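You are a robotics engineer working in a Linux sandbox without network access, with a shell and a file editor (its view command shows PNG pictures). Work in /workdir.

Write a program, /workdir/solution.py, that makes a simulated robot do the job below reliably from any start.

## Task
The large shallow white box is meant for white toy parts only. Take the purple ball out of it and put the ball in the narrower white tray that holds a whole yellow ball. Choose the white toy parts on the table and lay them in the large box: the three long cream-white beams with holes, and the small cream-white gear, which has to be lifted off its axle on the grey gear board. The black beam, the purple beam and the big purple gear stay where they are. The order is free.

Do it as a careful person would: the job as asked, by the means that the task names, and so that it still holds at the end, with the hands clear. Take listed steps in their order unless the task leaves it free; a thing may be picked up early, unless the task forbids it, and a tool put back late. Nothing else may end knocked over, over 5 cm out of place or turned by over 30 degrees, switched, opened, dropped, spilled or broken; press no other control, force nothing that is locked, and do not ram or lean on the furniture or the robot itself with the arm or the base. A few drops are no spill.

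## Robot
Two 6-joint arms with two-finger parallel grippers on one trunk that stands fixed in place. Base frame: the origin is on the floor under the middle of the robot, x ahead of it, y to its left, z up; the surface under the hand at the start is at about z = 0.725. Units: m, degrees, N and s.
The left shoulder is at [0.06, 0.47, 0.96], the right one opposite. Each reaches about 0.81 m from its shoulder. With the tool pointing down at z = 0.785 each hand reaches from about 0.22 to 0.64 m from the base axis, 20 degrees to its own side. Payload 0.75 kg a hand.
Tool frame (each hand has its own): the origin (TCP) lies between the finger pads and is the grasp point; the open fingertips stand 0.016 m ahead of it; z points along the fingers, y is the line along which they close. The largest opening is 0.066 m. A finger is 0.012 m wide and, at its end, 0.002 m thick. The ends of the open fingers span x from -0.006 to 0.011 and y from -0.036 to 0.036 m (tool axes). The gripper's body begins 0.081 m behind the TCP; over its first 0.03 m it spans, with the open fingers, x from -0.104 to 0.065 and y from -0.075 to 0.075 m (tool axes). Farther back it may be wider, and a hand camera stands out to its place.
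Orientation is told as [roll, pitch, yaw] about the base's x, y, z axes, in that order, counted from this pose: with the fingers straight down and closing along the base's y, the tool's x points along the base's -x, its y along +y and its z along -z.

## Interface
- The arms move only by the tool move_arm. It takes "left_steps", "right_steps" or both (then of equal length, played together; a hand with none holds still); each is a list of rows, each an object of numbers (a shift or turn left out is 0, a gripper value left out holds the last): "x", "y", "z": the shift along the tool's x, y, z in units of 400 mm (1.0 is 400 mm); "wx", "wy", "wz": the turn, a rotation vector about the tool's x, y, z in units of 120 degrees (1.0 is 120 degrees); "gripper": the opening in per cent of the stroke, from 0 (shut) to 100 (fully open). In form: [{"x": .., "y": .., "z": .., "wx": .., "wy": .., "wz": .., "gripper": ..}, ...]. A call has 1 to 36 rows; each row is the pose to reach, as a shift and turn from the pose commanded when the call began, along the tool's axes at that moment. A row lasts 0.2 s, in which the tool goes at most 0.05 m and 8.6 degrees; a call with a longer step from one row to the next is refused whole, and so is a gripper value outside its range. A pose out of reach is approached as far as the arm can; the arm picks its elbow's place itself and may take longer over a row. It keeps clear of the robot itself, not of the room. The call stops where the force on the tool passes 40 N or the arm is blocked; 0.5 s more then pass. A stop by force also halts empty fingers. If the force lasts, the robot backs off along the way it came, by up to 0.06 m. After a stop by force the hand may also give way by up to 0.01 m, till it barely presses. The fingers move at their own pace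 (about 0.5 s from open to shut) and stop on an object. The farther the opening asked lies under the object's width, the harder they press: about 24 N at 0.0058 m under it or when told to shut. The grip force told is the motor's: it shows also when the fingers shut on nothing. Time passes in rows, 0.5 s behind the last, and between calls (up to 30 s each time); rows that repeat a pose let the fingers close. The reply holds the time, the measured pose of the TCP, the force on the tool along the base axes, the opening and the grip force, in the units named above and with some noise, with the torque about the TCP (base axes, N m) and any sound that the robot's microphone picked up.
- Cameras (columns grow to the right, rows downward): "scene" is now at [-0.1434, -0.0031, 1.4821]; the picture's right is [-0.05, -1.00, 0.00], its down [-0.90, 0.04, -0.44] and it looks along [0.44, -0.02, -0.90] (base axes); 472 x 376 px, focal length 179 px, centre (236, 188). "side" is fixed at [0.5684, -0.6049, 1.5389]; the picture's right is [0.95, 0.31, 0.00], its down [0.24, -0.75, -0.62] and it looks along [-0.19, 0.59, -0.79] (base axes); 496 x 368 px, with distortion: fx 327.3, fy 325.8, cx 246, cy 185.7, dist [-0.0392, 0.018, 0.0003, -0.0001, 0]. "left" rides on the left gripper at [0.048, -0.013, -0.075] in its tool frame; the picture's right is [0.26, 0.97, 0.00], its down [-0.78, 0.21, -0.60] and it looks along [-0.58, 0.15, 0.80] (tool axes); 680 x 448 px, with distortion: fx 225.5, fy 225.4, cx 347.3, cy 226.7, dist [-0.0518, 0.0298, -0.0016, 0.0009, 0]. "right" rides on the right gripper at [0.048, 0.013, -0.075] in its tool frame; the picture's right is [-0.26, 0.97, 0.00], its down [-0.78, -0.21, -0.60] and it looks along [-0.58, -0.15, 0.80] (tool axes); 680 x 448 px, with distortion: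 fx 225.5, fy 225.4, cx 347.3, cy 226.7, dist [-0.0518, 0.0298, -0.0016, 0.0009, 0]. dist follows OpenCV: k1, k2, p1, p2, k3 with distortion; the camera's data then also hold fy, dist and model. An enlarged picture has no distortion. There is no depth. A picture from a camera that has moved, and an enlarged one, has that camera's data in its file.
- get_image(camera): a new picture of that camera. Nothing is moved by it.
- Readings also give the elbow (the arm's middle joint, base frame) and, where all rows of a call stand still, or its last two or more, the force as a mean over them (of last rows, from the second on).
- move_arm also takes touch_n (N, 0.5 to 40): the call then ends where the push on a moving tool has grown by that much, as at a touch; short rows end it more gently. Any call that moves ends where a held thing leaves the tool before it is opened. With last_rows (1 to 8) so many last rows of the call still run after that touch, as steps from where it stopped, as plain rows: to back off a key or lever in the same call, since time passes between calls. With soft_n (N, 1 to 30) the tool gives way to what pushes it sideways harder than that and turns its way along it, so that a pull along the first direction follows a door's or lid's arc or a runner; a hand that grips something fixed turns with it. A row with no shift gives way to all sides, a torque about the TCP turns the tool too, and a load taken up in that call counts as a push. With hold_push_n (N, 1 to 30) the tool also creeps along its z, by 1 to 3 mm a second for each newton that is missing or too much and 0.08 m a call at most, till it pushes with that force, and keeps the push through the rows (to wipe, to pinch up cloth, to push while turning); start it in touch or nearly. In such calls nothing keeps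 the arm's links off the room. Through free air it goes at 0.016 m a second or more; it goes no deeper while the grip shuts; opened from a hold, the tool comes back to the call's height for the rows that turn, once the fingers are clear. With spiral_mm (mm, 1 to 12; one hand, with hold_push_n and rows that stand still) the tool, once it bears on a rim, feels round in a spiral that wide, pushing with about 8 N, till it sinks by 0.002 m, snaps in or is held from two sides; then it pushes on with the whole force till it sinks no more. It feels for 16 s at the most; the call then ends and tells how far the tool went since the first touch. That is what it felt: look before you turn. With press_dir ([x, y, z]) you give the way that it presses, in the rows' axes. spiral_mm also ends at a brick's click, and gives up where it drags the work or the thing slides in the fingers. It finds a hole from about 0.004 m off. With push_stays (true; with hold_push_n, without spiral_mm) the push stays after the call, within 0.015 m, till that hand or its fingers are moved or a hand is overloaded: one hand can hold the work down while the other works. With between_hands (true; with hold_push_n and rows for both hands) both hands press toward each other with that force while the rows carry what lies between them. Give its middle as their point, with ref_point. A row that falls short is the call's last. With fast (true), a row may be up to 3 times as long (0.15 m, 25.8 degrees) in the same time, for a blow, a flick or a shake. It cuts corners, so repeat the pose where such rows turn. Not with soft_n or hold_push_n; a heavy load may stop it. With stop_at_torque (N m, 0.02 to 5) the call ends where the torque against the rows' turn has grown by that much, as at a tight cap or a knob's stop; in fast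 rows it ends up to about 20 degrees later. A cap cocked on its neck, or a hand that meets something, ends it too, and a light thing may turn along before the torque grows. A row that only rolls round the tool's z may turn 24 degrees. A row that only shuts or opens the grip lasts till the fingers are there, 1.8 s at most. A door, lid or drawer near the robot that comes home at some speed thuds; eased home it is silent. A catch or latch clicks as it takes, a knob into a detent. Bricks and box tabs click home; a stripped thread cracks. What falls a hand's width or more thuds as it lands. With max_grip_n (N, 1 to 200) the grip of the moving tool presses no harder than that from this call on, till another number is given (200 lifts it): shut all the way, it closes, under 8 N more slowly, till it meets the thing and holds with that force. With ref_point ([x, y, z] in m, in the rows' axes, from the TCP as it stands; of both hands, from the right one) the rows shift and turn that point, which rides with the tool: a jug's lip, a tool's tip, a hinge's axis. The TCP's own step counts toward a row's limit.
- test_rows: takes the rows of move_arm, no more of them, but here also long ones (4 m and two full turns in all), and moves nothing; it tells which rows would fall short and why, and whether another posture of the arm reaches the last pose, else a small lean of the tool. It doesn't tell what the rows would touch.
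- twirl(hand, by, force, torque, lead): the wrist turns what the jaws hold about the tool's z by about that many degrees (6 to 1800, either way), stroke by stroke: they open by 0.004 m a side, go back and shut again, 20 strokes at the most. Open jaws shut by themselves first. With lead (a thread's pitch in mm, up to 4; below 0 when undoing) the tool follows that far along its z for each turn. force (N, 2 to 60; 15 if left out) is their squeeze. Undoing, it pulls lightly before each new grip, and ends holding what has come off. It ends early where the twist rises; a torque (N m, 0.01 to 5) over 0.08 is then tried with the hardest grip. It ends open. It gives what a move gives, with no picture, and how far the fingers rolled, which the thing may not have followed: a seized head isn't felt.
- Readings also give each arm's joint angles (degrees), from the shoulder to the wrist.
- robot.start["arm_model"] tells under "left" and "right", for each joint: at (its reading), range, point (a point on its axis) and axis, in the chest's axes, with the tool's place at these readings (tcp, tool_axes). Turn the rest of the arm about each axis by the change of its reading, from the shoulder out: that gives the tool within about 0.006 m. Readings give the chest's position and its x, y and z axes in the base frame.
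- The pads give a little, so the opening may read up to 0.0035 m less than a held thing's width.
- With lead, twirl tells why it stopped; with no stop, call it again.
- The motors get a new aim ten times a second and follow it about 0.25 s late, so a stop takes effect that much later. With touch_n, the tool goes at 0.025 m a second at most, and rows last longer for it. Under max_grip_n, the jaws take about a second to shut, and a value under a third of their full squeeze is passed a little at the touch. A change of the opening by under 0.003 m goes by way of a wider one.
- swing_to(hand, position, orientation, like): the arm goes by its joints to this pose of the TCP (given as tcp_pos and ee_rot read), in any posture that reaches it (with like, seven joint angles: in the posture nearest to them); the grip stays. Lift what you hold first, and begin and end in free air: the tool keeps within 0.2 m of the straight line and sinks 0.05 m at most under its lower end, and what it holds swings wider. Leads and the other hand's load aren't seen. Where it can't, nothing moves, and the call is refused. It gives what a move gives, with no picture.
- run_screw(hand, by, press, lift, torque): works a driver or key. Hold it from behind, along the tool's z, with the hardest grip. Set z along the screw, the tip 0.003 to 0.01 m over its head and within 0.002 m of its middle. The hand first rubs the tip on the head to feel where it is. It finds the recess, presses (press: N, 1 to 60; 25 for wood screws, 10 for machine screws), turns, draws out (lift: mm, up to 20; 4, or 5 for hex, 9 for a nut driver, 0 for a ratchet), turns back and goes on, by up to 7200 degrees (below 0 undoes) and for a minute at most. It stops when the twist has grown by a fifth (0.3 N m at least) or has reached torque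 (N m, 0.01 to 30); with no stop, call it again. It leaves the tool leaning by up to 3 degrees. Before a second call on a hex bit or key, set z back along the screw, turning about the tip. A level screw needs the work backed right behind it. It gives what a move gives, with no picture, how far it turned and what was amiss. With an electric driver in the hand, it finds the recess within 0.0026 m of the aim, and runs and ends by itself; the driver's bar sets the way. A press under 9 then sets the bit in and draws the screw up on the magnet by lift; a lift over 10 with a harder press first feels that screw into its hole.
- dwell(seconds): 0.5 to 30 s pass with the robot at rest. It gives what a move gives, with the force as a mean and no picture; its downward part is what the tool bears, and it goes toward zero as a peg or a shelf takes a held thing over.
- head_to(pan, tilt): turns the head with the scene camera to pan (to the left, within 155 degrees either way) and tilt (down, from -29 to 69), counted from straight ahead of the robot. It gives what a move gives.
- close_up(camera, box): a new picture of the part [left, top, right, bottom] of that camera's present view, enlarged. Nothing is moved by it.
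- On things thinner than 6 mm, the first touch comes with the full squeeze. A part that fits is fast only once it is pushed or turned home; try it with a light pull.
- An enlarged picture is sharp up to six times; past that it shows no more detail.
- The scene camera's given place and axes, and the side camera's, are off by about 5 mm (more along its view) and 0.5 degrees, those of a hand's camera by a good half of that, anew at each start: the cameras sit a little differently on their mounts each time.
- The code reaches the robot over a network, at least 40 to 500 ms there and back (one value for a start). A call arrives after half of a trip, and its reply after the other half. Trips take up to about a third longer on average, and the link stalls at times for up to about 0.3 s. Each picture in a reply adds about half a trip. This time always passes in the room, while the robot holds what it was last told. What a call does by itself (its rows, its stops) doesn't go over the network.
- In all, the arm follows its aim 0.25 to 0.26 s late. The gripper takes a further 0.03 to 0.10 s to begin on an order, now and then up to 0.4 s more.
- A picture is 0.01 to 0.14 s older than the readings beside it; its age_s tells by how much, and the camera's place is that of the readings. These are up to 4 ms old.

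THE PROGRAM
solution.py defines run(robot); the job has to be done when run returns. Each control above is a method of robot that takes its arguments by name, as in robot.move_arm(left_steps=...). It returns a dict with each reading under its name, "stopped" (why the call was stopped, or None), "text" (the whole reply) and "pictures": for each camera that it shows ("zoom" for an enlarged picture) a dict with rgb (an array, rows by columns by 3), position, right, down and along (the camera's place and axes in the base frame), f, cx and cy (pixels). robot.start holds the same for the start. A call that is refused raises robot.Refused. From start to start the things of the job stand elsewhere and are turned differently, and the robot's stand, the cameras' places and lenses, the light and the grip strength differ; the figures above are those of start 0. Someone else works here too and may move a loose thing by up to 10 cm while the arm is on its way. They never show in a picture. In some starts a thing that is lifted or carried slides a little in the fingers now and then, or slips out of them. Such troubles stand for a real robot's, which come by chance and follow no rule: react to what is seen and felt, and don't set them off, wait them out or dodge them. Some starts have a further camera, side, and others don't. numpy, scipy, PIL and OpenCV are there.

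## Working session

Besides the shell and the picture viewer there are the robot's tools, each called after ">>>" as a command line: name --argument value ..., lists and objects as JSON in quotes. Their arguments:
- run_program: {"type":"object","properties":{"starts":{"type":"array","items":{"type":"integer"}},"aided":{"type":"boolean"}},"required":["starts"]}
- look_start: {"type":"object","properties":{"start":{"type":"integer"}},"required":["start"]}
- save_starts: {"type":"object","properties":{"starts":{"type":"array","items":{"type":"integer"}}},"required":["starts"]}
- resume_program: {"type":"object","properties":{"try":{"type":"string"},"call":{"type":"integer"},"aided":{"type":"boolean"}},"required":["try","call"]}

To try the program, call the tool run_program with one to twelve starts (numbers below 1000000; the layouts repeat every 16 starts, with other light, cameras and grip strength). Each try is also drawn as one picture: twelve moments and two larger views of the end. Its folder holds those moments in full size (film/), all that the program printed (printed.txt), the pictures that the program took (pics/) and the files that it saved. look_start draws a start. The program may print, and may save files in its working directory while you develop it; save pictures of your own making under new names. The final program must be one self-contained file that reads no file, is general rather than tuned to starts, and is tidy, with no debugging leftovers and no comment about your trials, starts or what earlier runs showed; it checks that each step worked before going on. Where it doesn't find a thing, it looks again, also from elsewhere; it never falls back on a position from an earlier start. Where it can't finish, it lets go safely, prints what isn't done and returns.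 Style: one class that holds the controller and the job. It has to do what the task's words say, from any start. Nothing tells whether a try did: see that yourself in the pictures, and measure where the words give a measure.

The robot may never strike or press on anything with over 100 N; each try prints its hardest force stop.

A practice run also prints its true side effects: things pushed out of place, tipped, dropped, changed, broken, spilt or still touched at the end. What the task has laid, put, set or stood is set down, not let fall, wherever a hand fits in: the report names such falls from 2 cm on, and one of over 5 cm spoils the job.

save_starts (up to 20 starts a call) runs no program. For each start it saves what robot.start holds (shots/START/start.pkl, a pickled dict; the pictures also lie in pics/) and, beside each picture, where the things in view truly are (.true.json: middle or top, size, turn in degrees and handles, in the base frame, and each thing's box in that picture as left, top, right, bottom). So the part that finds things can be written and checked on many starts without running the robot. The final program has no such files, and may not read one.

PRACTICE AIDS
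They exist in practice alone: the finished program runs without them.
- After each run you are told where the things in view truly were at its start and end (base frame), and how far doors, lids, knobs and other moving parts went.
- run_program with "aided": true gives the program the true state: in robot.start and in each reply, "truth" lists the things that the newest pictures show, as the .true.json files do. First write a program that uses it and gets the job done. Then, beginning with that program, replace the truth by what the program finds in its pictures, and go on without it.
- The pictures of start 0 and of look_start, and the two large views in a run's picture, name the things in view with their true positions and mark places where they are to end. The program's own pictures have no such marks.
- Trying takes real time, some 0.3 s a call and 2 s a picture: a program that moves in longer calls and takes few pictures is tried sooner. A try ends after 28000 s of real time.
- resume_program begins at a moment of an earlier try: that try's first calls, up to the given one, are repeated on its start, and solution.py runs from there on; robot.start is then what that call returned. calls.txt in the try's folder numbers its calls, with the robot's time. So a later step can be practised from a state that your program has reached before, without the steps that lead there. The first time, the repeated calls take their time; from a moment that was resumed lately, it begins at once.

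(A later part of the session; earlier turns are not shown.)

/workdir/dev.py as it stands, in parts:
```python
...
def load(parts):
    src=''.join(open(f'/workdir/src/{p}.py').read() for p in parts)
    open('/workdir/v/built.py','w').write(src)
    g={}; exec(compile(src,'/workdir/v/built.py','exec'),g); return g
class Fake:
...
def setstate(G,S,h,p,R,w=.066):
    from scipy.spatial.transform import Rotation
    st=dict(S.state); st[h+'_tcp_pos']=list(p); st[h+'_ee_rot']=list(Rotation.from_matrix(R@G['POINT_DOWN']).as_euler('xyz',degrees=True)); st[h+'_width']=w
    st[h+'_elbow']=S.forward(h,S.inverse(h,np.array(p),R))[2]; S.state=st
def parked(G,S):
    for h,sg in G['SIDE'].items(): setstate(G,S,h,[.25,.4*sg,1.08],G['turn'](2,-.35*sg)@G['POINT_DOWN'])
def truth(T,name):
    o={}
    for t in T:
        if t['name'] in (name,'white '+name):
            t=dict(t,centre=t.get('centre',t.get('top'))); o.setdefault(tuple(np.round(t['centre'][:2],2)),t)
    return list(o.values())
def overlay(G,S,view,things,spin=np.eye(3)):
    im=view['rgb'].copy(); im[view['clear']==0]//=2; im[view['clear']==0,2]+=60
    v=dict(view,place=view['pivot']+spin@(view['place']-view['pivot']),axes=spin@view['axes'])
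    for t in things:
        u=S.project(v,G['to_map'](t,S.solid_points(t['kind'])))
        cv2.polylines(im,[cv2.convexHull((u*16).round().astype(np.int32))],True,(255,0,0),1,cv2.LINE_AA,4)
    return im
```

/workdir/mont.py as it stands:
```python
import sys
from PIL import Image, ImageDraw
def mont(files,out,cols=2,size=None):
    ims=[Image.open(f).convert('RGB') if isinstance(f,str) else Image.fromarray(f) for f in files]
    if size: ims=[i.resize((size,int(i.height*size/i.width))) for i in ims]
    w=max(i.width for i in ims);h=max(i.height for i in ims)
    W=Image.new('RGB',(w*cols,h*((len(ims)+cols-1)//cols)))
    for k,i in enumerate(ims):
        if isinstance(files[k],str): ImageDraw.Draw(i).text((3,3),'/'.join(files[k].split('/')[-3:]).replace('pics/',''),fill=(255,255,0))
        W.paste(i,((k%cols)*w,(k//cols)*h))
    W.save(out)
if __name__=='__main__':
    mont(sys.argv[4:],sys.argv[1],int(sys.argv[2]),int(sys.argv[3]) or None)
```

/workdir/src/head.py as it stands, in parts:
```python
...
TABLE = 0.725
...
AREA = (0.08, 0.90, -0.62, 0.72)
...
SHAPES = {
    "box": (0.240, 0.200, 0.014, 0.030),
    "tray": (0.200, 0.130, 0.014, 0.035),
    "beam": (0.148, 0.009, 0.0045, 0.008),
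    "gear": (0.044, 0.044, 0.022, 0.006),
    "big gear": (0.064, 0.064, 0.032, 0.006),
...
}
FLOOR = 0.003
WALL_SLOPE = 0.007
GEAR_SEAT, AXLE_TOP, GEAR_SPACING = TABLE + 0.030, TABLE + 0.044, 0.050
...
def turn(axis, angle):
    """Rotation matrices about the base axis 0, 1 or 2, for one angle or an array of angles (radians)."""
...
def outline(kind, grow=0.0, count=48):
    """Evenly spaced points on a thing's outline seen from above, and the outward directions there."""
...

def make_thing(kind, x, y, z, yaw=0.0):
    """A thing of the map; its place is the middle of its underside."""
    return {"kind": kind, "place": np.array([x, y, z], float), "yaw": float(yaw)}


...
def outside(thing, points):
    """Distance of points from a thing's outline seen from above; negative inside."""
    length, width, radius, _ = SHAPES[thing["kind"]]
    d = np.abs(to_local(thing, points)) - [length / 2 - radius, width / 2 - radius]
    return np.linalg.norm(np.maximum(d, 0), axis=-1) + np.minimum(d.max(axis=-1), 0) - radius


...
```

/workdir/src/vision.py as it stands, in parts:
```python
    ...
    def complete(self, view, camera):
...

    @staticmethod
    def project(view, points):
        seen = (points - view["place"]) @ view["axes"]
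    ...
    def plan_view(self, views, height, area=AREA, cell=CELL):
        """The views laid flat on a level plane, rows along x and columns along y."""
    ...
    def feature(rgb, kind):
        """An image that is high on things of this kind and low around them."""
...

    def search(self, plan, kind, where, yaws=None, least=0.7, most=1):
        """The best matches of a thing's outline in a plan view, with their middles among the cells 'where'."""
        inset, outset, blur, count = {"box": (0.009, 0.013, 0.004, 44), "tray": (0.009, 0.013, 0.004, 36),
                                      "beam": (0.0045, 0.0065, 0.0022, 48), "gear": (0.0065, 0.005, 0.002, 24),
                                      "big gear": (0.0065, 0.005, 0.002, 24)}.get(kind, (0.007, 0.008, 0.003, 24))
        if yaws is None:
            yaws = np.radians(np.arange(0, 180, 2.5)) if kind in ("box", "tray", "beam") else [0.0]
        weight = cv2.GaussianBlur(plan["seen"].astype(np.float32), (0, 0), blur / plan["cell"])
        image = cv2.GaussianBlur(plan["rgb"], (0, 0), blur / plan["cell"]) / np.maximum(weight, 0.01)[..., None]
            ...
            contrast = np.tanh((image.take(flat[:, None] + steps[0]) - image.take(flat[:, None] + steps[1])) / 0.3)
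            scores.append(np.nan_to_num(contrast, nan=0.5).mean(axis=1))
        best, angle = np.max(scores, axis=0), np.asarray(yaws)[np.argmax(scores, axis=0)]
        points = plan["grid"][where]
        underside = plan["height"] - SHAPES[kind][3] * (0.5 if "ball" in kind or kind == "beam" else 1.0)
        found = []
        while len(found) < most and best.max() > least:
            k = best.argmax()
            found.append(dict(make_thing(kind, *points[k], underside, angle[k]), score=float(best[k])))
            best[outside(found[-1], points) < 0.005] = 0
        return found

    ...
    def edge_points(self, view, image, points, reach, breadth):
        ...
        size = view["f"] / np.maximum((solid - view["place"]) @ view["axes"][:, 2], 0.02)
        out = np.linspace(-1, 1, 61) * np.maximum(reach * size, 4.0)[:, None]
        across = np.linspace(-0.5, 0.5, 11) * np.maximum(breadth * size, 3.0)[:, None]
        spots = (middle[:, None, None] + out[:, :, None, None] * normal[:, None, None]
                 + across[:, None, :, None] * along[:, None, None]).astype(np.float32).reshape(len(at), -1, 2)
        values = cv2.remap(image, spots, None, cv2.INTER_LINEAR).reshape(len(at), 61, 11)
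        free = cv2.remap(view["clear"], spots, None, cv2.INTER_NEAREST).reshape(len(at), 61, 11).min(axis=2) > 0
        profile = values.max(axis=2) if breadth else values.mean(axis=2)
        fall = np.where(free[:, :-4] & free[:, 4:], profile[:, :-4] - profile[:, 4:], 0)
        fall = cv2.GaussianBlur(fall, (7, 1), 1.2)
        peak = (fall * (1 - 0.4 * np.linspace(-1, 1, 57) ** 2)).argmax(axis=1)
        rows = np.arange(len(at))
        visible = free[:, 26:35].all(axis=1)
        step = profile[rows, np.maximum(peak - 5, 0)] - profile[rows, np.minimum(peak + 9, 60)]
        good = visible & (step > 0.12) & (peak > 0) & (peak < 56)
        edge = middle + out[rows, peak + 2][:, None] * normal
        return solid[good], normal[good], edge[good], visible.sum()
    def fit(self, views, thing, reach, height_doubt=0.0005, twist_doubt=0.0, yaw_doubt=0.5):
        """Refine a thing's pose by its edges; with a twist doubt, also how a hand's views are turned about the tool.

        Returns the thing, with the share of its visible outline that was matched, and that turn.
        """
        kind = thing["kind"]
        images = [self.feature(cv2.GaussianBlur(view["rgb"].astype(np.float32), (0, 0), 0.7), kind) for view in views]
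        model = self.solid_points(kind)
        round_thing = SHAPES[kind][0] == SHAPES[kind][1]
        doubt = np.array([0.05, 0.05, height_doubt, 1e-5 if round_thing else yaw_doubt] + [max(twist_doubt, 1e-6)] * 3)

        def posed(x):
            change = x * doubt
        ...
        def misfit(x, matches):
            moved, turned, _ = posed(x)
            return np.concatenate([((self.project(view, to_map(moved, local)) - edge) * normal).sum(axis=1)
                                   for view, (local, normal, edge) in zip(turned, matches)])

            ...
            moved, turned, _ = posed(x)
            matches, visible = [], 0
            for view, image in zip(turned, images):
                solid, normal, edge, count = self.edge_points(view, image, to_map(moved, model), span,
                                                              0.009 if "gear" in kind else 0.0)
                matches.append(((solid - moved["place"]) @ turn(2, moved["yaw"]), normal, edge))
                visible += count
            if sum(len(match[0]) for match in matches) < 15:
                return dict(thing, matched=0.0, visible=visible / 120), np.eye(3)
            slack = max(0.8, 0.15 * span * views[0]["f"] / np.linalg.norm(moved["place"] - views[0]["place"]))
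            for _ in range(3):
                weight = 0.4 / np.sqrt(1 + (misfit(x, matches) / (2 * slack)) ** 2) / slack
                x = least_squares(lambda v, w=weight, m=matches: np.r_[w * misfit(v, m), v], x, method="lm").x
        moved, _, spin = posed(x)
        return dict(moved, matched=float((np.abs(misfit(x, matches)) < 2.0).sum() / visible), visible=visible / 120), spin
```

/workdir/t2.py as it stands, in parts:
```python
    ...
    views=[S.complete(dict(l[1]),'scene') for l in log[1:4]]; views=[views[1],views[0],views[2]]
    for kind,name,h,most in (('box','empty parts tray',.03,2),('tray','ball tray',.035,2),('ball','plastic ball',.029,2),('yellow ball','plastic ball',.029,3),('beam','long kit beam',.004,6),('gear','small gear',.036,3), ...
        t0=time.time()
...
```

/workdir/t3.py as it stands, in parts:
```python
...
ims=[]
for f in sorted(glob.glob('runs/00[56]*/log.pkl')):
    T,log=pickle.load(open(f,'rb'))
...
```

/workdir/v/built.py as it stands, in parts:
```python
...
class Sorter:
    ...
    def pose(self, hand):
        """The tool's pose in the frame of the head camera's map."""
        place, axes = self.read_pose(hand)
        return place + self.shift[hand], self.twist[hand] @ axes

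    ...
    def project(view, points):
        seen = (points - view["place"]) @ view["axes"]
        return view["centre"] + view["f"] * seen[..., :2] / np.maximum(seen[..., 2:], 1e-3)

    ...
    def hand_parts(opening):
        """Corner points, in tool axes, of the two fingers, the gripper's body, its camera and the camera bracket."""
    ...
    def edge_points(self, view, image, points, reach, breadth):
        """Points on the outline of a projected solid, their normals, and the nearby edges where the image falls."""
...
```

View /workdir/v/a.png

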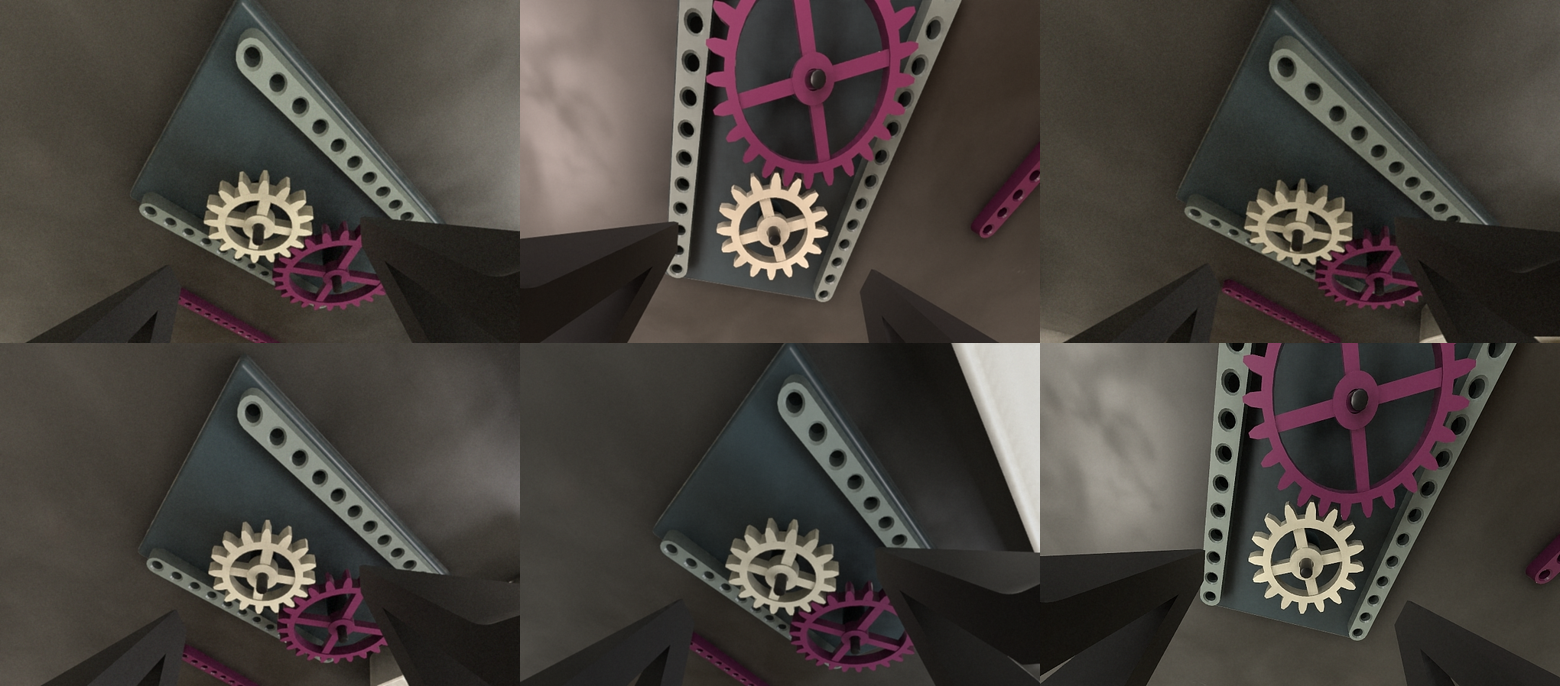

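```bash
cd /workdir && python3 - <<'E'
s=open('src/vision.py').read()
a=s.index('    def search('); b=s.index('    @staticmethod\n    def solid_points')
new='''    def smooth(self, plan, kind, spread):
        """A plan view's feature image, blurred over so many metres without mixing in what is hidden."""
        sigma = spread / plan["cell"]
        shrink = max(1, int(sigma / 3))
        layers = np.dstack([plan["rgb"], plan["seen"].astype(np.float32)])
        small = cv2.resize(layers, None, fx=1 / shrink, fy=1 / shrink, interpolation=cv2.INTER_AREA)
        layers = cv2.resize(cv2.GaussianBlur(small, (0, 0), sigma / shrink), layers.shape[1::-1])
        return self.feature(layers[..., :3] / np.maximum(layers[..., 3:], 1e-3), kind)

    def search(self, plan, kind, where, yaws, most):
        """The best matches of a thing's outline in a plan view, with their middles among the cells 'where'."""
        inset, outset, blur, stride = PROBES[kind]
        width = SHAPES[kind][1]
        raised = self.smooth(plan, kind, width / 4) - self.smooth(plan, kind, width) > 0.08
        where = where & raised & (np.indices(where.shape) % stride == 0).all(axis=0)
        if not where.any():
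            return []
        pad = int(0.18 / plan["cell"])
        image = np.pad(np.where(plan["seen"], self.smooth(plan, kind, blur), np.nan), pad, constant_values=np.nan)
        flat = (np.argwhere(where) + pad) @ [image.shape[1], 1]
        probes = np.array([outline(kind, -inset, 44)[0], outline(kind, outset, 44)[0]])
        scores = []
        for yaw in yaws:
            steps = (probes @ turn(2, yaw)[:2, :2].T / plan["cell"]).round().astype(int) @ [image.shape[1], 1]
            contrast = np.tanh((image.take(flat[:, None] + steps[0]) - image.take(flat[:, None] + steps[1])) / 0.3)
            scores.append(np.nan_to_num(contrast, nan=0.5).mean(axis=1))
        best, angle = np.max(scores, axis=0), yaws[np.argmax(scores, axis=0)]
        points, found = plan["grid"][where], []
        while len(found) < most and best.max() > 0.55:
            k = best.argmax()
            thing = make_thing(kind, *points[k], plan["height"] - outline_height(kind), angle[k])
            found.append(dict(thing, score=float(best[k])))
            best[outside(thing, points) < 0.005] = 0
        return found

    def find(self, views, kind, level, near=None, radius=0.035, most=3, **doubts):
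        """Things of a kind with their undersides at this level, anywhere or near a given one; best first."""
        length, width = SHAPES[kind][:2]
        area, yaws = AREA, np.radians(np.arange(0, 180, 3.0)) if length > width else np.zeros(1)
        if near is not None:
            reach = length / 2 + radius + 0.04
            area = (near["place"][:2, None] + [-reach, reach]).ravel()
            if radius < 0.08 and length > width:
                yaws = near["yaw"] + np.radians(np.arange(-14, 15, 2.0))
        plan = self.plan_view(views, level + outline_height(kind), area)
        where = np.ones(plan["seen"].shape, bool)
        if near is not None:
            where = np.linalg.norm(plan["grid"] - near["place"][:2], axis=-1) < radius
        fitted = [self.fit(views, thing, 0.012 if width > 0.1 else 0.006, **doubts)
                  for thing in self.search(plan, kind, where, yaws, most)]
        return sorted(fitted, key=lambda thing: -thing["matched"] - thing["score"])

'''
s=s[:a]+new+s[b:]
s=s.replace('''        Returns the thing, with the share of its visible outline that was matched, and that turn.
''','''        The thing comes back with that turn, how much of its outline was visible, and the share that was matched.
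''')
s=s.replace('return dict(thing, matched=0.0, visible=visible / 120), np.eye(3)','return dict(thing, matched=0.0, visible=visible / 120, spin=np.eye(3))')
s=s.replace('''        return dict(moved, matched=float((np.abs(misfit(x, matches)) < 2.0).sum() / visible), visible=visible / 120), spin''',
'''        return dict(moved, matched=(np.abs(misfit(x, matches)) < 2.0).sum() / visible, visible=visible / 120, spin=spin)''')
open('src/vision.py','w').write(s)
s=open('src/head.py').read()
s=s.replace('''FLOOR = 0.003
''','''# How far inside and outside an outline the search compares, its blur, and the cells from one trial place to the next.
PROBES = {
    "box": (0.009, 0.013, 0.004, 3),
    "tray": (0.009, 0.013, 0.004, 3),
    "beam": (0.0045, 0.0065, 0.0022, 1),
    "gear": (0.0065, 0.005, 0.002, 1),
    "big gear": (0.0065, 0.005, 0.002, 1),
    "ball": (0.007, 0.008, 0.003, 1),
    "yellow ball": (0.007, 0.008, 0.003, 1),
}
FLOOR = 0.003
''')
s=s.replace('''def make_thing(''','''def outline_height(kind):
    """How far above its underside a thing shows its outline."""
    return SHAPES[kind][3] * (1.0 if kind in ("box", "tray") else 0.5)


def make_thing(''')
open('src/head.py','w').write(s)
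E
cat > t4.py <<'E'
from dev import *
from scipy.spatial.transform import Rotation
G=load(['head','motion','vision']); S=G['Sorter'](Fake()); mk=G['make_thing']; TABLE=.725
ims={'gear':[],'beam':[],'ball':[]}
for f in sorted(glob.glob('runs/00[56]*/log.pkl')):
    T,log=pickle.load(open(f,'rb')); print(f)
    done=set()
    for l in log[4:]:
        tag,h,v,(p,R),q=l
        parked(G,S); setstate(G,S,h,p,R)
        if tag=='box':
            if h in done: continue
            done.add(h); S.twist[h]=np.eye(3); S.shift[h]=np.zeros(3)
            t=truth(T,'empty parts tray')[0]
            v=S.complete(dict(v),h)
            th=mk('box',*t['centre'][:2],TABLE,np.radians(t['yaw']))
            c=S.find([v],'box',TABLE,th,.07,1)[0]; c['yaw']=th['yaw']
            r=S.fit([v],c,.025,.008,.08,.005)
            S.twist[h]=r['spin']; S.shift[h]=th['place']-r['place']
            print(' ',h,S.shift[h]*1e3,Rotation.from_matrix(r['spin']).as_rotvec(degrees=True),round(r['matched'],2),round(r['visible'],2))
            continue
        v=S.complete(dict(v),h)
        ts=truth(T,{'ball':'empty parts tray','gear':'small gear','beam':'long kit beam'}[tag])
        t=min(ts,key=lambda t:np.linalg.norm(np.array(t['centre'][:2])-(p+R@[0,0,.08])[:2]))
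        z={'ball':.729,'gear':.755,'beam':.725}[tag]
        th=mk(tag,*t['centre'][:2],z,np.radians(t['yaw']))
        c=S.find([v],tag,z,th,most=1,height_doubt=.006)
        if not c: print('   ',tag,'NONE'); ims[tag].append(overlay(G,S,v,[th])); continue
        r=c[0]
        print('   ',tag,f"s{r['score']:.2f} m{r['matched']:.2f} v{r['visible']:.2f}",(r['place']-th['place'])*1e3,round(np.degrees(r['yaw']-th['yaw']),1))
        ims[tag].append(overlay(G,S,v,[r]))
mont(ims['gear'][::3][:3]+ims['beam'][::6][:3]+ims['ball'][::5][:3],'v/a.png',3,520)
E
python3 t4.py
```

```text
runs/005_start16/log.pkl
  left [-0.7  1.4 -0.9] [-1.1  2.5  0.6] 1.0 0.83
    ball s1.00 m1.00 v1.00 [-2.9 -3.6 -4.2] 90.0
  right [-0.   1.7 -0.3] [ 1.2  0.3 -1.5] 1.0 0.81
    ball s0.99 m0.99 v1.00 [ 2.2 -0.7 -3. ] 90.0
    gear s0.99 m1.00 v1.00 [-2.   0.2  0.2] 90.0
    gear s0.99 m1.00 v1.00 [-0.9  0.8 -1.4] 90.0
    beam s0.99 m0.97 v1.00 [-2.7 -0.9  7.1] 0.7
    beam s0.99 m0.95 v1.00 [-4.7  2.5 14.6] 1.0
    beam s0.98 m0.97 v1.00 [-4.3  0.8  9.2] 0.7
    beam s0.97 m0.97 v1.00 [-31.5   9.9   8.9] 5.7
runs/005_start20/log.pkl
  left [15.6 14.6 -0.3] [ 0.9 -4.7 -1.7] 1.0 0.38
    ball s0.98 m0.98 v1.00 [10.7 13.2  1.1] 45.0
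    gear s0.99 m1.00 v1.00 [16.6  1.4  4.3] 45.0
    gear s0.97 m0.94 v1.00 [14.1 10.   1.3] 45.0
    beam s0.99 m0.94 v1.00 [17.   9.3 16.8] 1.1
    beam s0.99 m0.84 v1.00 [22.3  0.9 18.1] 1.4
    beam NONE
  right [-2.9 -0.9  4.4] [ 3.7  3.  -3.2] 1.0 0.41
    ball s0.98 m1.00 v1.00 [-0.3  1.7 -3.2] 45.0
    beam s0.99 m0.97 v1.00 [-3.9 -3.9 13.1] 0.9
    beam NONE
runs/006_start17/log.pkl
  left [ 4.  -4.5 -1.8] [ 1.2 -1.1  0.8] 1.0 0.77
    ball s0.93 m1.00 v1.00 [ 3.5  1.  -1.3] 90.0
  right [-0.9  2.6  1.7] [-0.1 -0.6  1.2] 1.0 0.81
    ball s0.99 m0.99 v1.00 [ 1.8  0.3 -2.7] 90.0
    gear s0.99 m1.00 v1.00 [0.3 0.5 1.7] 90.0
    gear s0.98 m0.94 v1.00 [ 1.5 -0.2  0.7] 90.0
    beam s0.98 m0.97 v1.00 [0.1 0.4 5.3] -0.6
    beam s0.99 m0.97 v1.00 [-1.4  0.1  7.4] -0.4
    beam s0.99 m0.97 v1.00 [-0.   2.4  8.7] -0.4
    beam NONE
runs/006_start19/log.pkl
  left [-4.7 -2.3  4. ] [-1.6  0.6  1.6] 1.0 0.8
    ball s0.78 m1.00 v1.00 [-4.  -7.2 -1.4] 90.0
  right [-3.   1.9  1.5] [1.5 0.1 1. ] 1.0 0.85
    ball s0.99 m1.00 v1.00 [ 1.6  3.6 -3.4] 90.0
    gear s1.00 m1.00 v1.00 [-2.3  4.5  0.4] 90.0
    gear s0.98 m1.00 v1.00 [-1.1  5.4 -2. ] 90.0
    beam s0.99 m0.97 v1.00 [ 0.6 -1.4  7.8] 1.3
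    beam s0.99 m0.97 v1.00 [-2.  -1.6  3. ] 0.2
    beam s0.99 m0.93 v1.00 [-1.3  5.2 13. ] 1.0
    beam NONE
runs/006_start21/log.pkl
  left [ 2.8  2.7 -0.5] [ 1.7 -1.2  1.4] 1.0 0.81
    ball s0.94 m1.00 v1.00 [ 1.3 -3.  -0.8] 90.0
  right [ 5.8  2.9 -3.6] [-3.7 -1.8  1.1] 1.0 0.77
    ball s0.97 m1.00 v1.00 [ 2.1  1.7 -1.9] 90.0
    gear s0.99 m0.97 v1.00 [ 4.6 -2.   2. ] 90.0
    gear s0.98 m0.99 v1.00 [ 5.2 -2.9 -0.1] 90.0
    beam s0.99 m0.97 v1.00 [ 8.4 -0.9  2.3] -0.5
    beam s0.97 m0.97 v1.00 [8.5 0.  3.4] -1.2
    beam NONE
runs/006_start24/log.pkl
  left [ 0.3 -8.2 -4.7] [-1.   0.9 -4.6] 1.0 0.57
    ball s0.99 m0.94 v1.00 [-1.2 -4.1 -3. ] 45.0
    gear s0.99 m0.98 v1.00 [-6.4 -6.5 -1. ] 45.0
    gear s0.99 m0.88 v1.00 [-4.3 -7.1 -1.9] 45.0
    beam s0.97 m0.96 v1.00 [-4.3 -3.1  3.2] 0.4
    beam s0.96 m0.94 v1.00 [-5.6 -5.1  4. ] -0.1
    beam s0.98 m0.96 v1.00 [-6.3 -5.4  6.7] 0.0
    beam NONE
    ball s0.97 m0.96 v1.00 [14.5 -1.9 -6. ] 45.0
    beam s0.98 m0.96 v0.96 [ 6.3 -1.8 10.4] 0.6
    beam NONE
runs/006_start27/log.pkl
  left [ 8.5 -4.1 -1.5] [ 1.2 -3.7 -1. ] 1.0 0.54
    ball s1.00 m1.00 v1.00 [ 5.6  2.6 -2.9] 90.0
    gear s0.97 m0.93 v1.00 [ 7.   2.7 -1.5] 90.0
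    gear s0.95 m0.92 v1.00 [ 7.3  4.1 -2.4] 90.0
    beam NONE
  right [  2.2 -10.6  -2.1] [-1.4  0.2 -0.8] 1.0 0.81
    ball s0.90 m1.00 v1.00 [ 0.7  0.4 -0.8] 90.0
    beam s0.99 m0.97 v1.00 [ 5.1 -5.2  1.7] 0.1
    beam s0.99 m0.97 v1.00 [ 5.6 -6.   2.2] 0.1
    beam NONE
runs/006_start29/log.pkl
  left [2.7 4.1 1.1] [ 0.9  0.6 -1. ] 1.0 0.8
    ball s1.00 m1.00 v1.00 [-0.9 -2.6 -3.3] 90.0
  right [-6.2  2.5  6.3] [4.7 1.8 0.2] 1.0 0.8
    ball s0.99 m1.00 v1.00 [-1.2  1.9 -2.4] 90.0
    gear s0.99 m0.98 v1.00 [-8.6  4.8 -0.4] 90.0
    gear s0.99 m1.00 v1.00 [-7.4  8.  -2.1] 90.0
    beam s0.99 m0.95 v1.00 [-8.6  3.6 17.6] 3.9
    beam s0.99 m0.91 v1.00 [-7.1  3.2 15.8] 1.9
    beam s0.99 m0.93 v1.00 [-6.2  3.2 14.8] 2.9
    beam NONE
```

View /workdir/v/a.png

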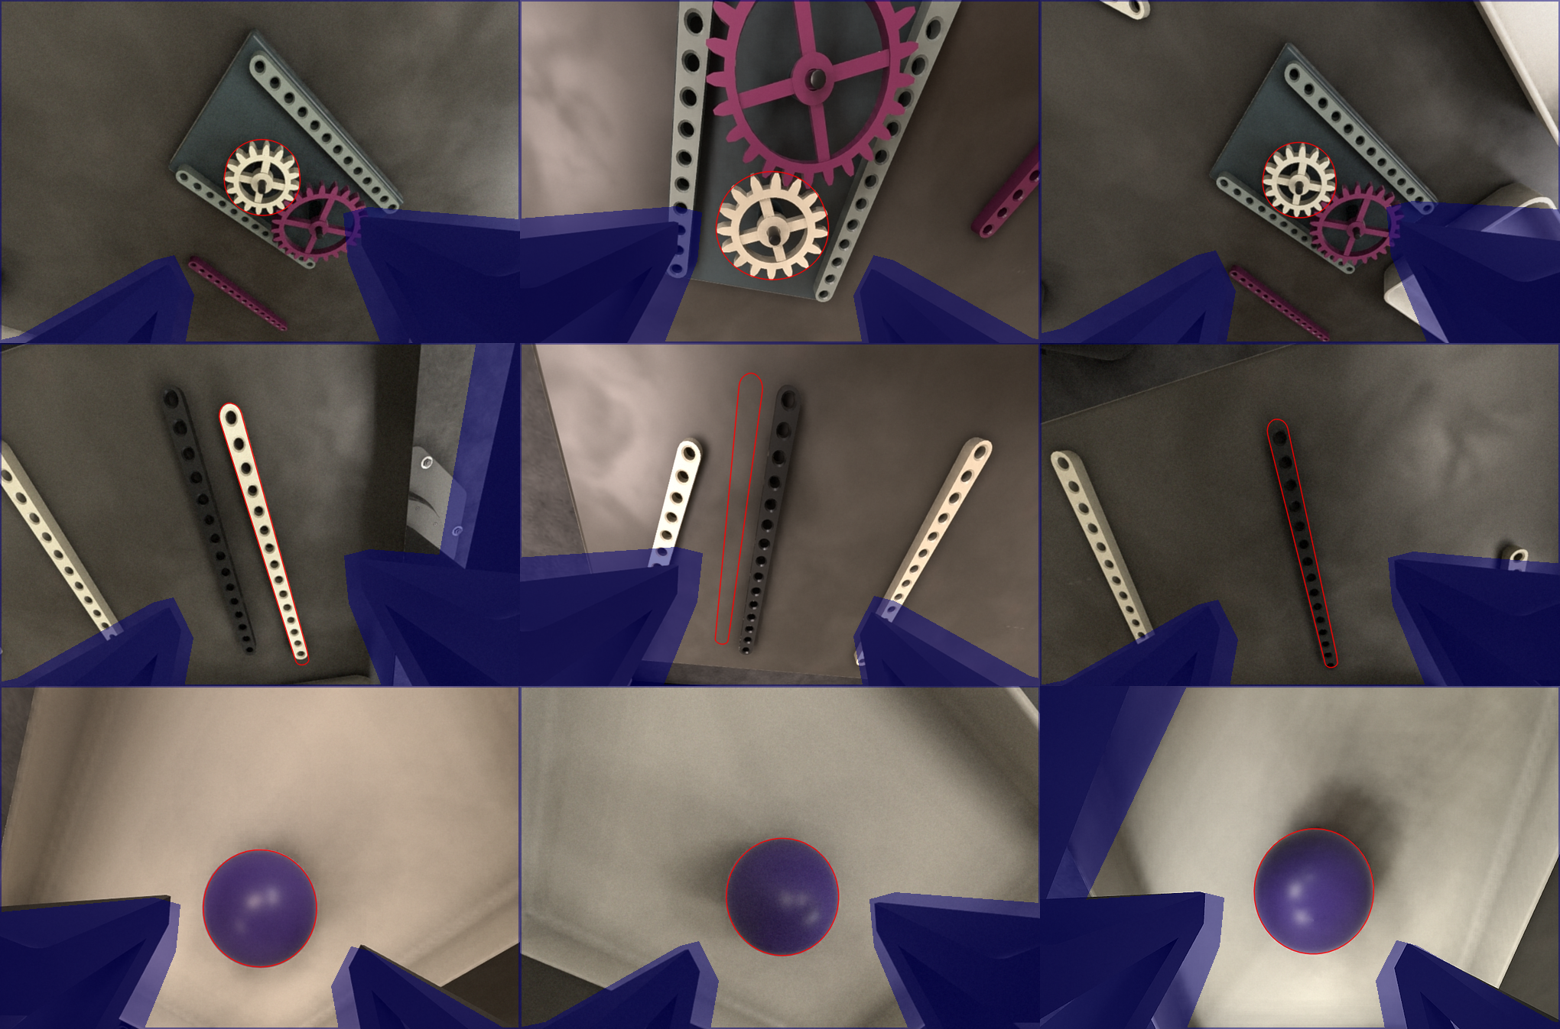

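```bash
cd /workdir && python3 - <<'E'
s=open('src/vision.py').read()
s=s.replace("fall = np.where(free[:, :-4] & free[:, 4:], profile[:, :-4] - profile[:, 4:], 0)","fall = np.where(free[:, :-4] & free[:, 4:], np.exp(profile[:, :-4]) - np.exp(profile[:, 4:]), 0)")
open('src/vision.py','w').write(s)
E
python3 t4.py | grep -v NONE | awk '{printf "%s |", $0; if (NR%3==0) print ""}' | sed 's/  */ /g'
```

```text
runs/005_start16/log.pkl | left [-2.5 1.8 0.4] [-1.1 2.1 0.7] 1.0 0.83 | ball s1.00 m1.00 v1.00 [-4.1 -3.9 -4.1] 90.0 |
 right [-2.3 2. 1.5] [ 1.1 -0.1 -1.5] 1.0 0.8 | ball s0.99 m1.00 v1.00 [ 0.6 -0.3 -1.7] 90.0 | gear s0.99 m0.80 v1.00 [-1.7 2.1 -1.2] 90.0 |
 gear s0.98 m0.97 v1.00 [-2.6 1.4 0. ] 90.0 | beam s0.99 m1.00 v1.00 [-3.8 -0.7 3.4] 0.7 | beam s0.99 m1.00 v1.00 [-5.5 2.3 4.4] 1.0 |
 beam s0.98 m1.00 v1.00 [-5.3 0.8 3.4] 0.7 | beam s0.96 m1.00 v1.00 [-33.5 10.4 4.3] 5.7 |runs/005_start20/log.pkl |
 left [16.1 14.7 -0.3] [ 0.9 -4.8 -1.7] 1.0 0.38 | ball s0.98 m0.95 v1.00 [11.5 13.1 0.5] 45.0 | gear s0.99 m1.00 v1.00 [17.7 1.2 2.8] 45.0 |
 gear s0.98 m0.95 v1.00 [15. 9.9 0.6] 45.0 | beam s0.99 m0.97 v1.00 [17.8 9.7 8.9] 1.1 | beam s0.99 m0.97 v1.00 [14.3 10. 8.4] 1.3 |
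 right [-2.8 -1.2 5.2] [ 3.7 3. -3.2] 1.0 0.4 | ball s0.97 m1.00 v1.00 [-0.1 1.7 -2.9] 45.0 | beam s0.99 m1.00 v1.00 [-3.3 -3.9 5. ] 1.0 |
runs/006_start17/log.pkl | left [ 3. -3.5 -1. ] [ 1.1 -1.2 0.8] 1.0 0.78 | ball s0.91 m1.00 v1.00 [ 2.8 1.7 -0.7] 90.0 |
 right [-2.3 2.2 3.2] [-0.1 -0.9 1.2] 1.0 0.82 | ball s0.99 m1.00 v1.00 [ 1. 0.2 -2. ] 90.0 | gear s0.99 m0.94 v1.00 [0.4 0.7 1.8] 90.0 |
 gear s0.98 m0.96 v1.00 [ 0.8 -0.2 1.7] 90.0 | beam s0.98 m1.00 v1.00 [-0.4 0.1 2.4] -0.6 | beam s0.99 m1.00 v1.00 [-1.6 -0.2 2. ] -0.4 |
 beam s0.99 m1.00 v1.00 [-0.4 2. 3.7] -0.4 |runs/006_start19/log.pkl | left [-5.4 -1.7 4.8] [-1.6 0.5 1.6] 1.0 0.79 |
 ball s0.78 m1.00 v1.00 [-4.5 -6.9 -0.8] 90.0 | right [-3.7 1. 3.2] [ 1.7 -0.1 1. ] 1.0 0.85 | ball s0.99 m1.00 v1.00 [ 1.3 3. -2.2] 90.0 |
 gear s1.00 m0.90 v1.00 [-1.8 4.7 -0.1] 90.0 | gear s0.98 m0.93 v1.00 [-1.3 5. -0.8] 90.0 | beam s0.99 m1.00 v1.00 [-0.5 -2.2 0.6] 1.3 |
 beam s0.99 m1.00 v1.00 [-2.7 -2.3 0.7] 0.2 | beam s0.99 m0.97 v1.00 [-2. 4.1 3.4] 1.0 |runs/006_start21/log.pkl |
 left [1.9 3.3 0.8] [ 1.6 -1.4 1.4] 1.0 0.8 | ball s0.94 m1.00 v1.00 [ 0.6 -2.6 0.3] 90.0 | right [ 4.3 2.7 -2.2] [-3.7 -2.1 1.1] 1.0 0.79 |
 ball s0.96 m0.98 v1.00 [ 1.1 1.6 -1.2] 90.0 | gear s0.99 m0.83 v1.00 [ 4.9 -1.3 1.2] 90.0 | gear s0.98 m0.98 v1.00 [ 4.1 -2.9 0.9] 90.0 |
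 beam s0.99 m1.00 v1.00 [ 7.7 -1.2 0.6] -0.4 | beam s0.97 m1.00 v1.00 [ 7.9 -0.4 0.3] -1.2 |runs/006_start24/log.pkl |
 left [ -0.8 -10.9 -3.1] [-0.5 0.8 -4.6] 1.0 0.57 | ball s0.99 m0.95 v1.00 [-2. -6.4 -1.7] 45.0 | gear s0.99 m1.00 v1.00 [-6.7 -8.4 -1. ] 45.0 |
 gear s0.99 m0.88 v1.00 [-4.9 -9.6 -1. ] 45.0 | beam s0.98 m0.97 v1.00 [-4.2 -5.9 -0.3] 0.4 | beam s0.96 m0.92 v1.00 [-5. -7.4 -0.4] 0.2 |
 beam s0.98 m0.97 v1.00 [-6.6 -7.1 -0.8] 0.0 | ball s0.97 m0.82 v1.00 [14. -1. -5.8] 45.0 | beam s0.99 m0.94 v0.99 [ 6. -2.2 4.3] 0.6 |
runs/006_start27/log.pkl | left [ 7.9 -4.3 -0.3] [ 1.3 -3.8 -1. ] 1.0 0.54 | ball s1.00 m0.99 v1.00 [ 5.5 2.2 -2.7] 90.0 |
 gear s0.97 m0.91 v1.00 [ 7.1 2.3 -1. ] 90.0 | gear s0.95 m0.91 v1.00 [ 7.1 3.8 -1.5] 90.0 | right [ 0.9 -10.7 -0.8] [-1.5 -0. -0.8] 1.0 0.82 |
 ball s0.89 m1.00 v1.00 [-0.1 0.6 -0.1] 90.0 | beam s0.99 m1.00 v1.00 [ 4.3 -5.6 0.2] 0.1 | beam s0.99 m1.00 v1.00 [ 4.8 -6.5 0.3] 0.1 |
runs/006_start29/log.pkl | left [1.5 4.8 2.1] [ 0.8 0.4 -1. ] 1.0 0.79 | ball s1.00 m1.00 v1.00 [-1.5 -2.5 -3.2] 90.0 |
 right [-7.8 1.8 7.7] [4.7 1.6 0.2] 1.0 0.81 | ball s0.99 m1.00 v1.00 [-2.3 1.5 -1.6] 90.0 | gear s0.99 m0.88 v1.00 [-8.6 5.3 -1.2] 90.0 |
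 gear s0.99 m0.95 v1.00 [-8.4 7.8 -1.4] 90.0 | beam s0.99 m1.00 v1.00 [-8.8 2.8 5.5] 3.9 | beam s0.99 m0.97 v1.00 [-7.9 2.6 9.6] 1.9 |
 beam s0.99 m0.97 v1.00 [-7.8 1.7 3.3] 2.9 |
```

```bash
cd /workdir && cat > src/calib.py <<'E'

    # ---------------------------------------------------------------- measuring the arms' errors

    def camera_offset(self, hand, view):
        """How far a hand's camera lies from its assumed place, in tool axes, by where it sees the fingertips."""
        place, axes = self.pose(hand)
        image = np.log(300 - cv2.GaussianBlur(view["rgb"].astype(np.float32), (0, 0), 0.7).mean(axis=2))
        view = dict(view, clear=np.ones_like(view["clear"]))
        offset = np.zeros(3)
        for span in (0.010, 0.006, 0.003, 0.002):
            matches = [self.edge_points(view, image, place + (finger[:8] - offset) @ axes.T, span, 0.0)[:3]
                       for finger in self.hand_parts(self.state[hand + "_width"])[:2]]
            solid, normal, edge = (np.vstack(column) for column in zip(*matches))
            solid = (solid - place) @ axes + offset
            tip = solid[:, 2] > -0.008
            if tip.sum() < 12:
                return np.zeros(3)

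            def misfit(x, solid=solid[tip], normal=normal[tip], edge=edge[tip]):
                return np.r_[((self.project(view, place + (solid - x) @ axes.T) - edge) * normal).sum(axis=1), x / 0.003]

            res = least_squares(misfit, offset, loss="cauchy", f_scale=500 * span, x_scale=0.001)
            offset = res.x
        self.dbg=(solid[tip],edge[tip],res.fun[:-3])
        return offset
E
cat > t5.py <<'E'
from dev import *
G=load(['head','motion','vision','calib']); S=G['Sorter'](Fake()); mk=G['make_thing']; TABLE=.725
ims=[];O={'left':[],'right':[]}
for f in sorted(glob.glob('runs/00[56]*/log.pkl')):
    T,log=pickle.load(open(f,'rb'))
    for l in log[4:]:
        tag,h,v,(p,R),q=l
        if tag!='ball': continue
        parked(G,S); setstate(G,S,h,p,R)
        v=S.complete(dict(v),h)
        o=S.camera_offset(h,v); O[h].append(o)
        print(f[5:16],h,o*1e3,len(S.dbg[2]),np.round(np.median(np.abs(S.dbg[2])),2),np.round(np.percentile(np.abs(S.dbg[2]),90),2))
        im=cv2.resize(v['rgb'],None,fx=2,fy=2)
        for fg in S.hand_parts(.066)[:2]:
            u=S.project(v,p+(fg[:8]-o)@R.T)*2+.5
            cv2.polylines(im,[cv2.convexHull((u*16).round().astype(np.int32))],True,(255,0,0),1,cv2.LINE_AA,4)
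        for e in S.dbg[1]: cv2.circle(im,tuple((e*2+.5).round().astype(int).tolist()),1,(0,255,0),-1)
        ims.append(im[450:,150:1200])
for h in O: print(h,np.mean(O[h],0)*1e3,np.std(O[h],0)*1e3)
mont(ims[:4],'v/a.png',2,800)
E
python3 t5.py
```

```text
005_start16 left [-5.5  0.7 -1.8] 89 0.96 2.5
005_start16 right [-2.7 -1.6  1.8] 88 1.16 2.52
005_start20 left [-0.4  3.1  3.3] 87 1.09 3.24
005_start20 right [-2.6 -0.7 -0.3] 89 1.17 2.28
006_start17 left [-7.2  1.1  2.9] 78 1.29 3.19
006_start17 right [-2.3  1.4 -1. ] 89 1.3 2.54
006_start19 left [-2.8  0.8 -2.8] 85 1.13 3.1
006_start19 right [ 1.4 -0.8 -0.8] 88 1.11 3.06
006_start21 left [-3.2  3.1 -3.3] 86 1.0 3.28
006_start21 right [-6.7  0.6  1. ] 87 1.08 3.15
006_start24 left [-6.3  1.9  3.7] 88 1.28 2.81
006_start24 right [ 0.   2.9 -2.4] 83 1.13 2.88
006_start27 left [-6.5  2.   1.5] 83 0.98 3.11
006_start27 right [ 1.1 -2.4  0.1] 82 1.02 2.97
006_start29 left [-5.1  2.  -2. ] 86 1.12 3.14
006_start29 right [-1.4 -0.7 -1.6] 89 1.14 3.02
left [-4.6  1.8  0.2] [2.2 0.9 2.8]
right [-1.6 -0.2 -0.4] [2.4 1.6 1.3]
```

View /workdir/v/a.png

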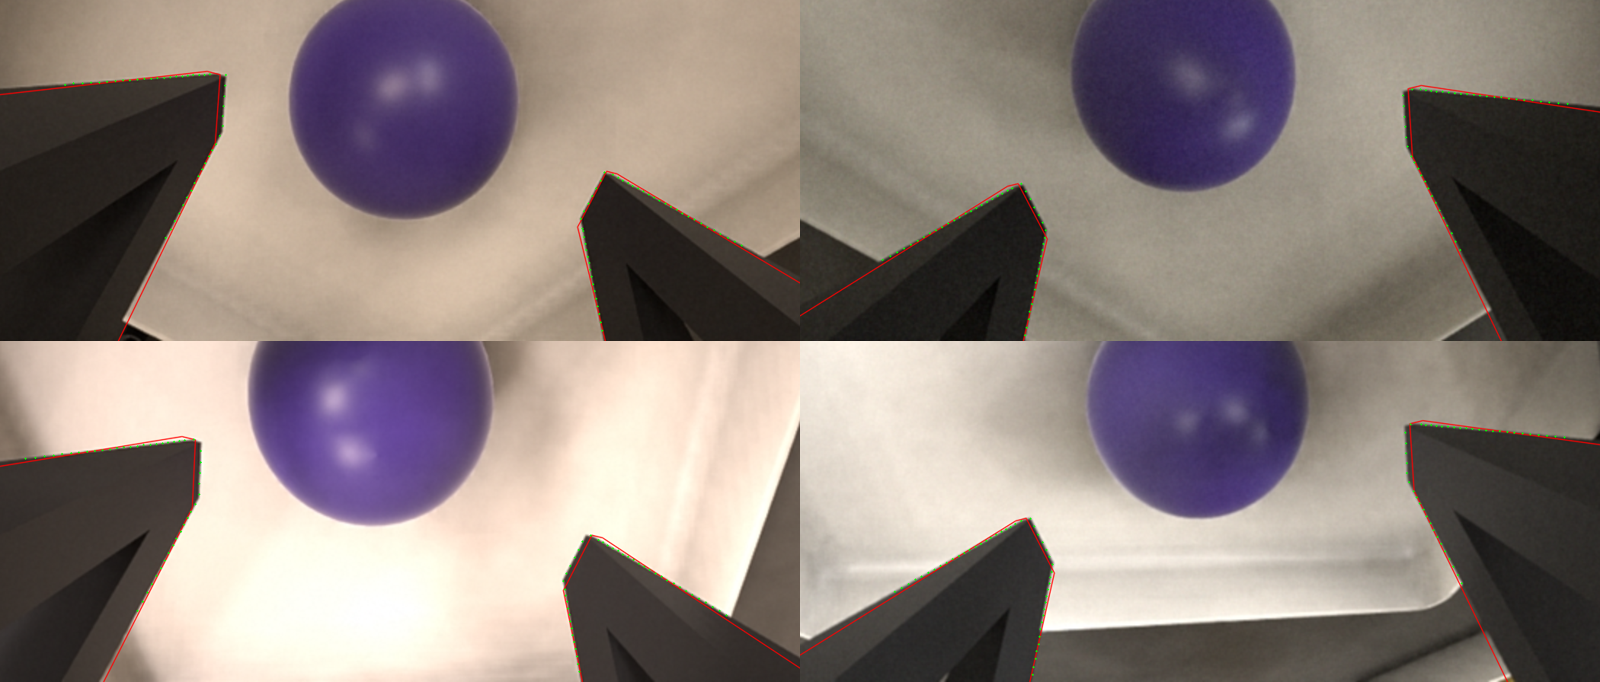

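```bash
cd /workdir && cat > t6.py <<'E'
from dev import *
from scipy.optimize import least_squares
G=load(['head','motion','vision','calib']); S=G['Sorter'](Fake())
D=[]
def finger(par,side,w=.066):
    lo0,hi0,t0,lo1,hi1,t1,z0=par
    return np.array([(x,side*(w/2+y*t),z) for z,lo,hi,t in ((z0,lo0,hi0,t0),(-.03,lo1,hi1,t1)) for x in (lo,hi) for y in (0,1)])
for f in sorted(glob.glob('runs/00[56]*/log.pkl')):
    T,log=pickle.load(open(f,'rb'))
    for l in log[4:]:
        tag,h,v,(p,R),q=l
        if tag!='ball': continue
        parked(G,S); setstate(G,S,h,p,R)
        v=S.complete(dict(v),h); o=S.camera_offset(h,v)
        D.append((v,p,R,S.dbg[1],o,h))
def dist(poly,pts):
    return np.array([cv2.pointPolygonTest(poly,tuple(map(float,e)),True) for e in pts])
def res(x):
    r=[]
    for k,(v,p,R,e,o,h) in enumerate(D):
        o=x[7+3*k:10+3*k]*1e-3
        polys=[cv2.convexHull(S.project(v,p+(finger(x[:7]*1e-3,s)-o)@R.T).astype(np.float32)) for s in(-1,1)]
        r.append(np.maximum(dist(polys[0],e),dist(polys[1],e)))
    return np.r_[np.concatenate(r),x[7:]/2.5*.8,(x[6]-16)*5,(x[1]-x[0]-12)*1,(x[0]+x[1])*1]
x0=np.r_[-6,6,1,-13,13,24,16,np.concatenate([d[4] for d in D])*1e3]
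def jac(x):
    r0=res(x); return np.array([(res(x+.02*np.eye(len(x))[i])-r0)/.02 for i in range(len(x))]).T
r=least_squares(res,x0,jac,loss='soft_l1',f_scale=.6,max_nfev=25)
np.set_printoptions(precision=2)
print(r.x[:7]); O=r.x[7:].reshape(-1,3); print(O.T); print(np.percentile(np.abs(r.fun[:-51]),[50,90]))
print(O[0::2].mean(0),O[1::2].mean(0))
E
python3 t6.py
```

```text
[ -4.21   5.98   0.96 -12.42  15.64  19.48  16.06]
[[-4.79 -1.8   0.66 -1.7  -6.63 -1.57 -2.01  2.42 -2.12 -5.89 -5.49  0.5  -5.53  2.08 -4.08 -0.35]
 [ 0.54 -1.51  3.06 -0.55  0.95  1.5   0.61 -0.71  2.96  0.7   1.74  2.95  1.84 -2.37  1.94 -0.56]
 [-3.05 -0.01  1.14 -2.02  1.79 -2.33 -4.19 -3.17 -5.58 -0.48  2.51 -3.17 -0.65 -2.   -4.32 -3.85]]
[0.41 1.35]
[-3.75  1.71 -1.55] [-0.79 -0.07 -2.13]
```

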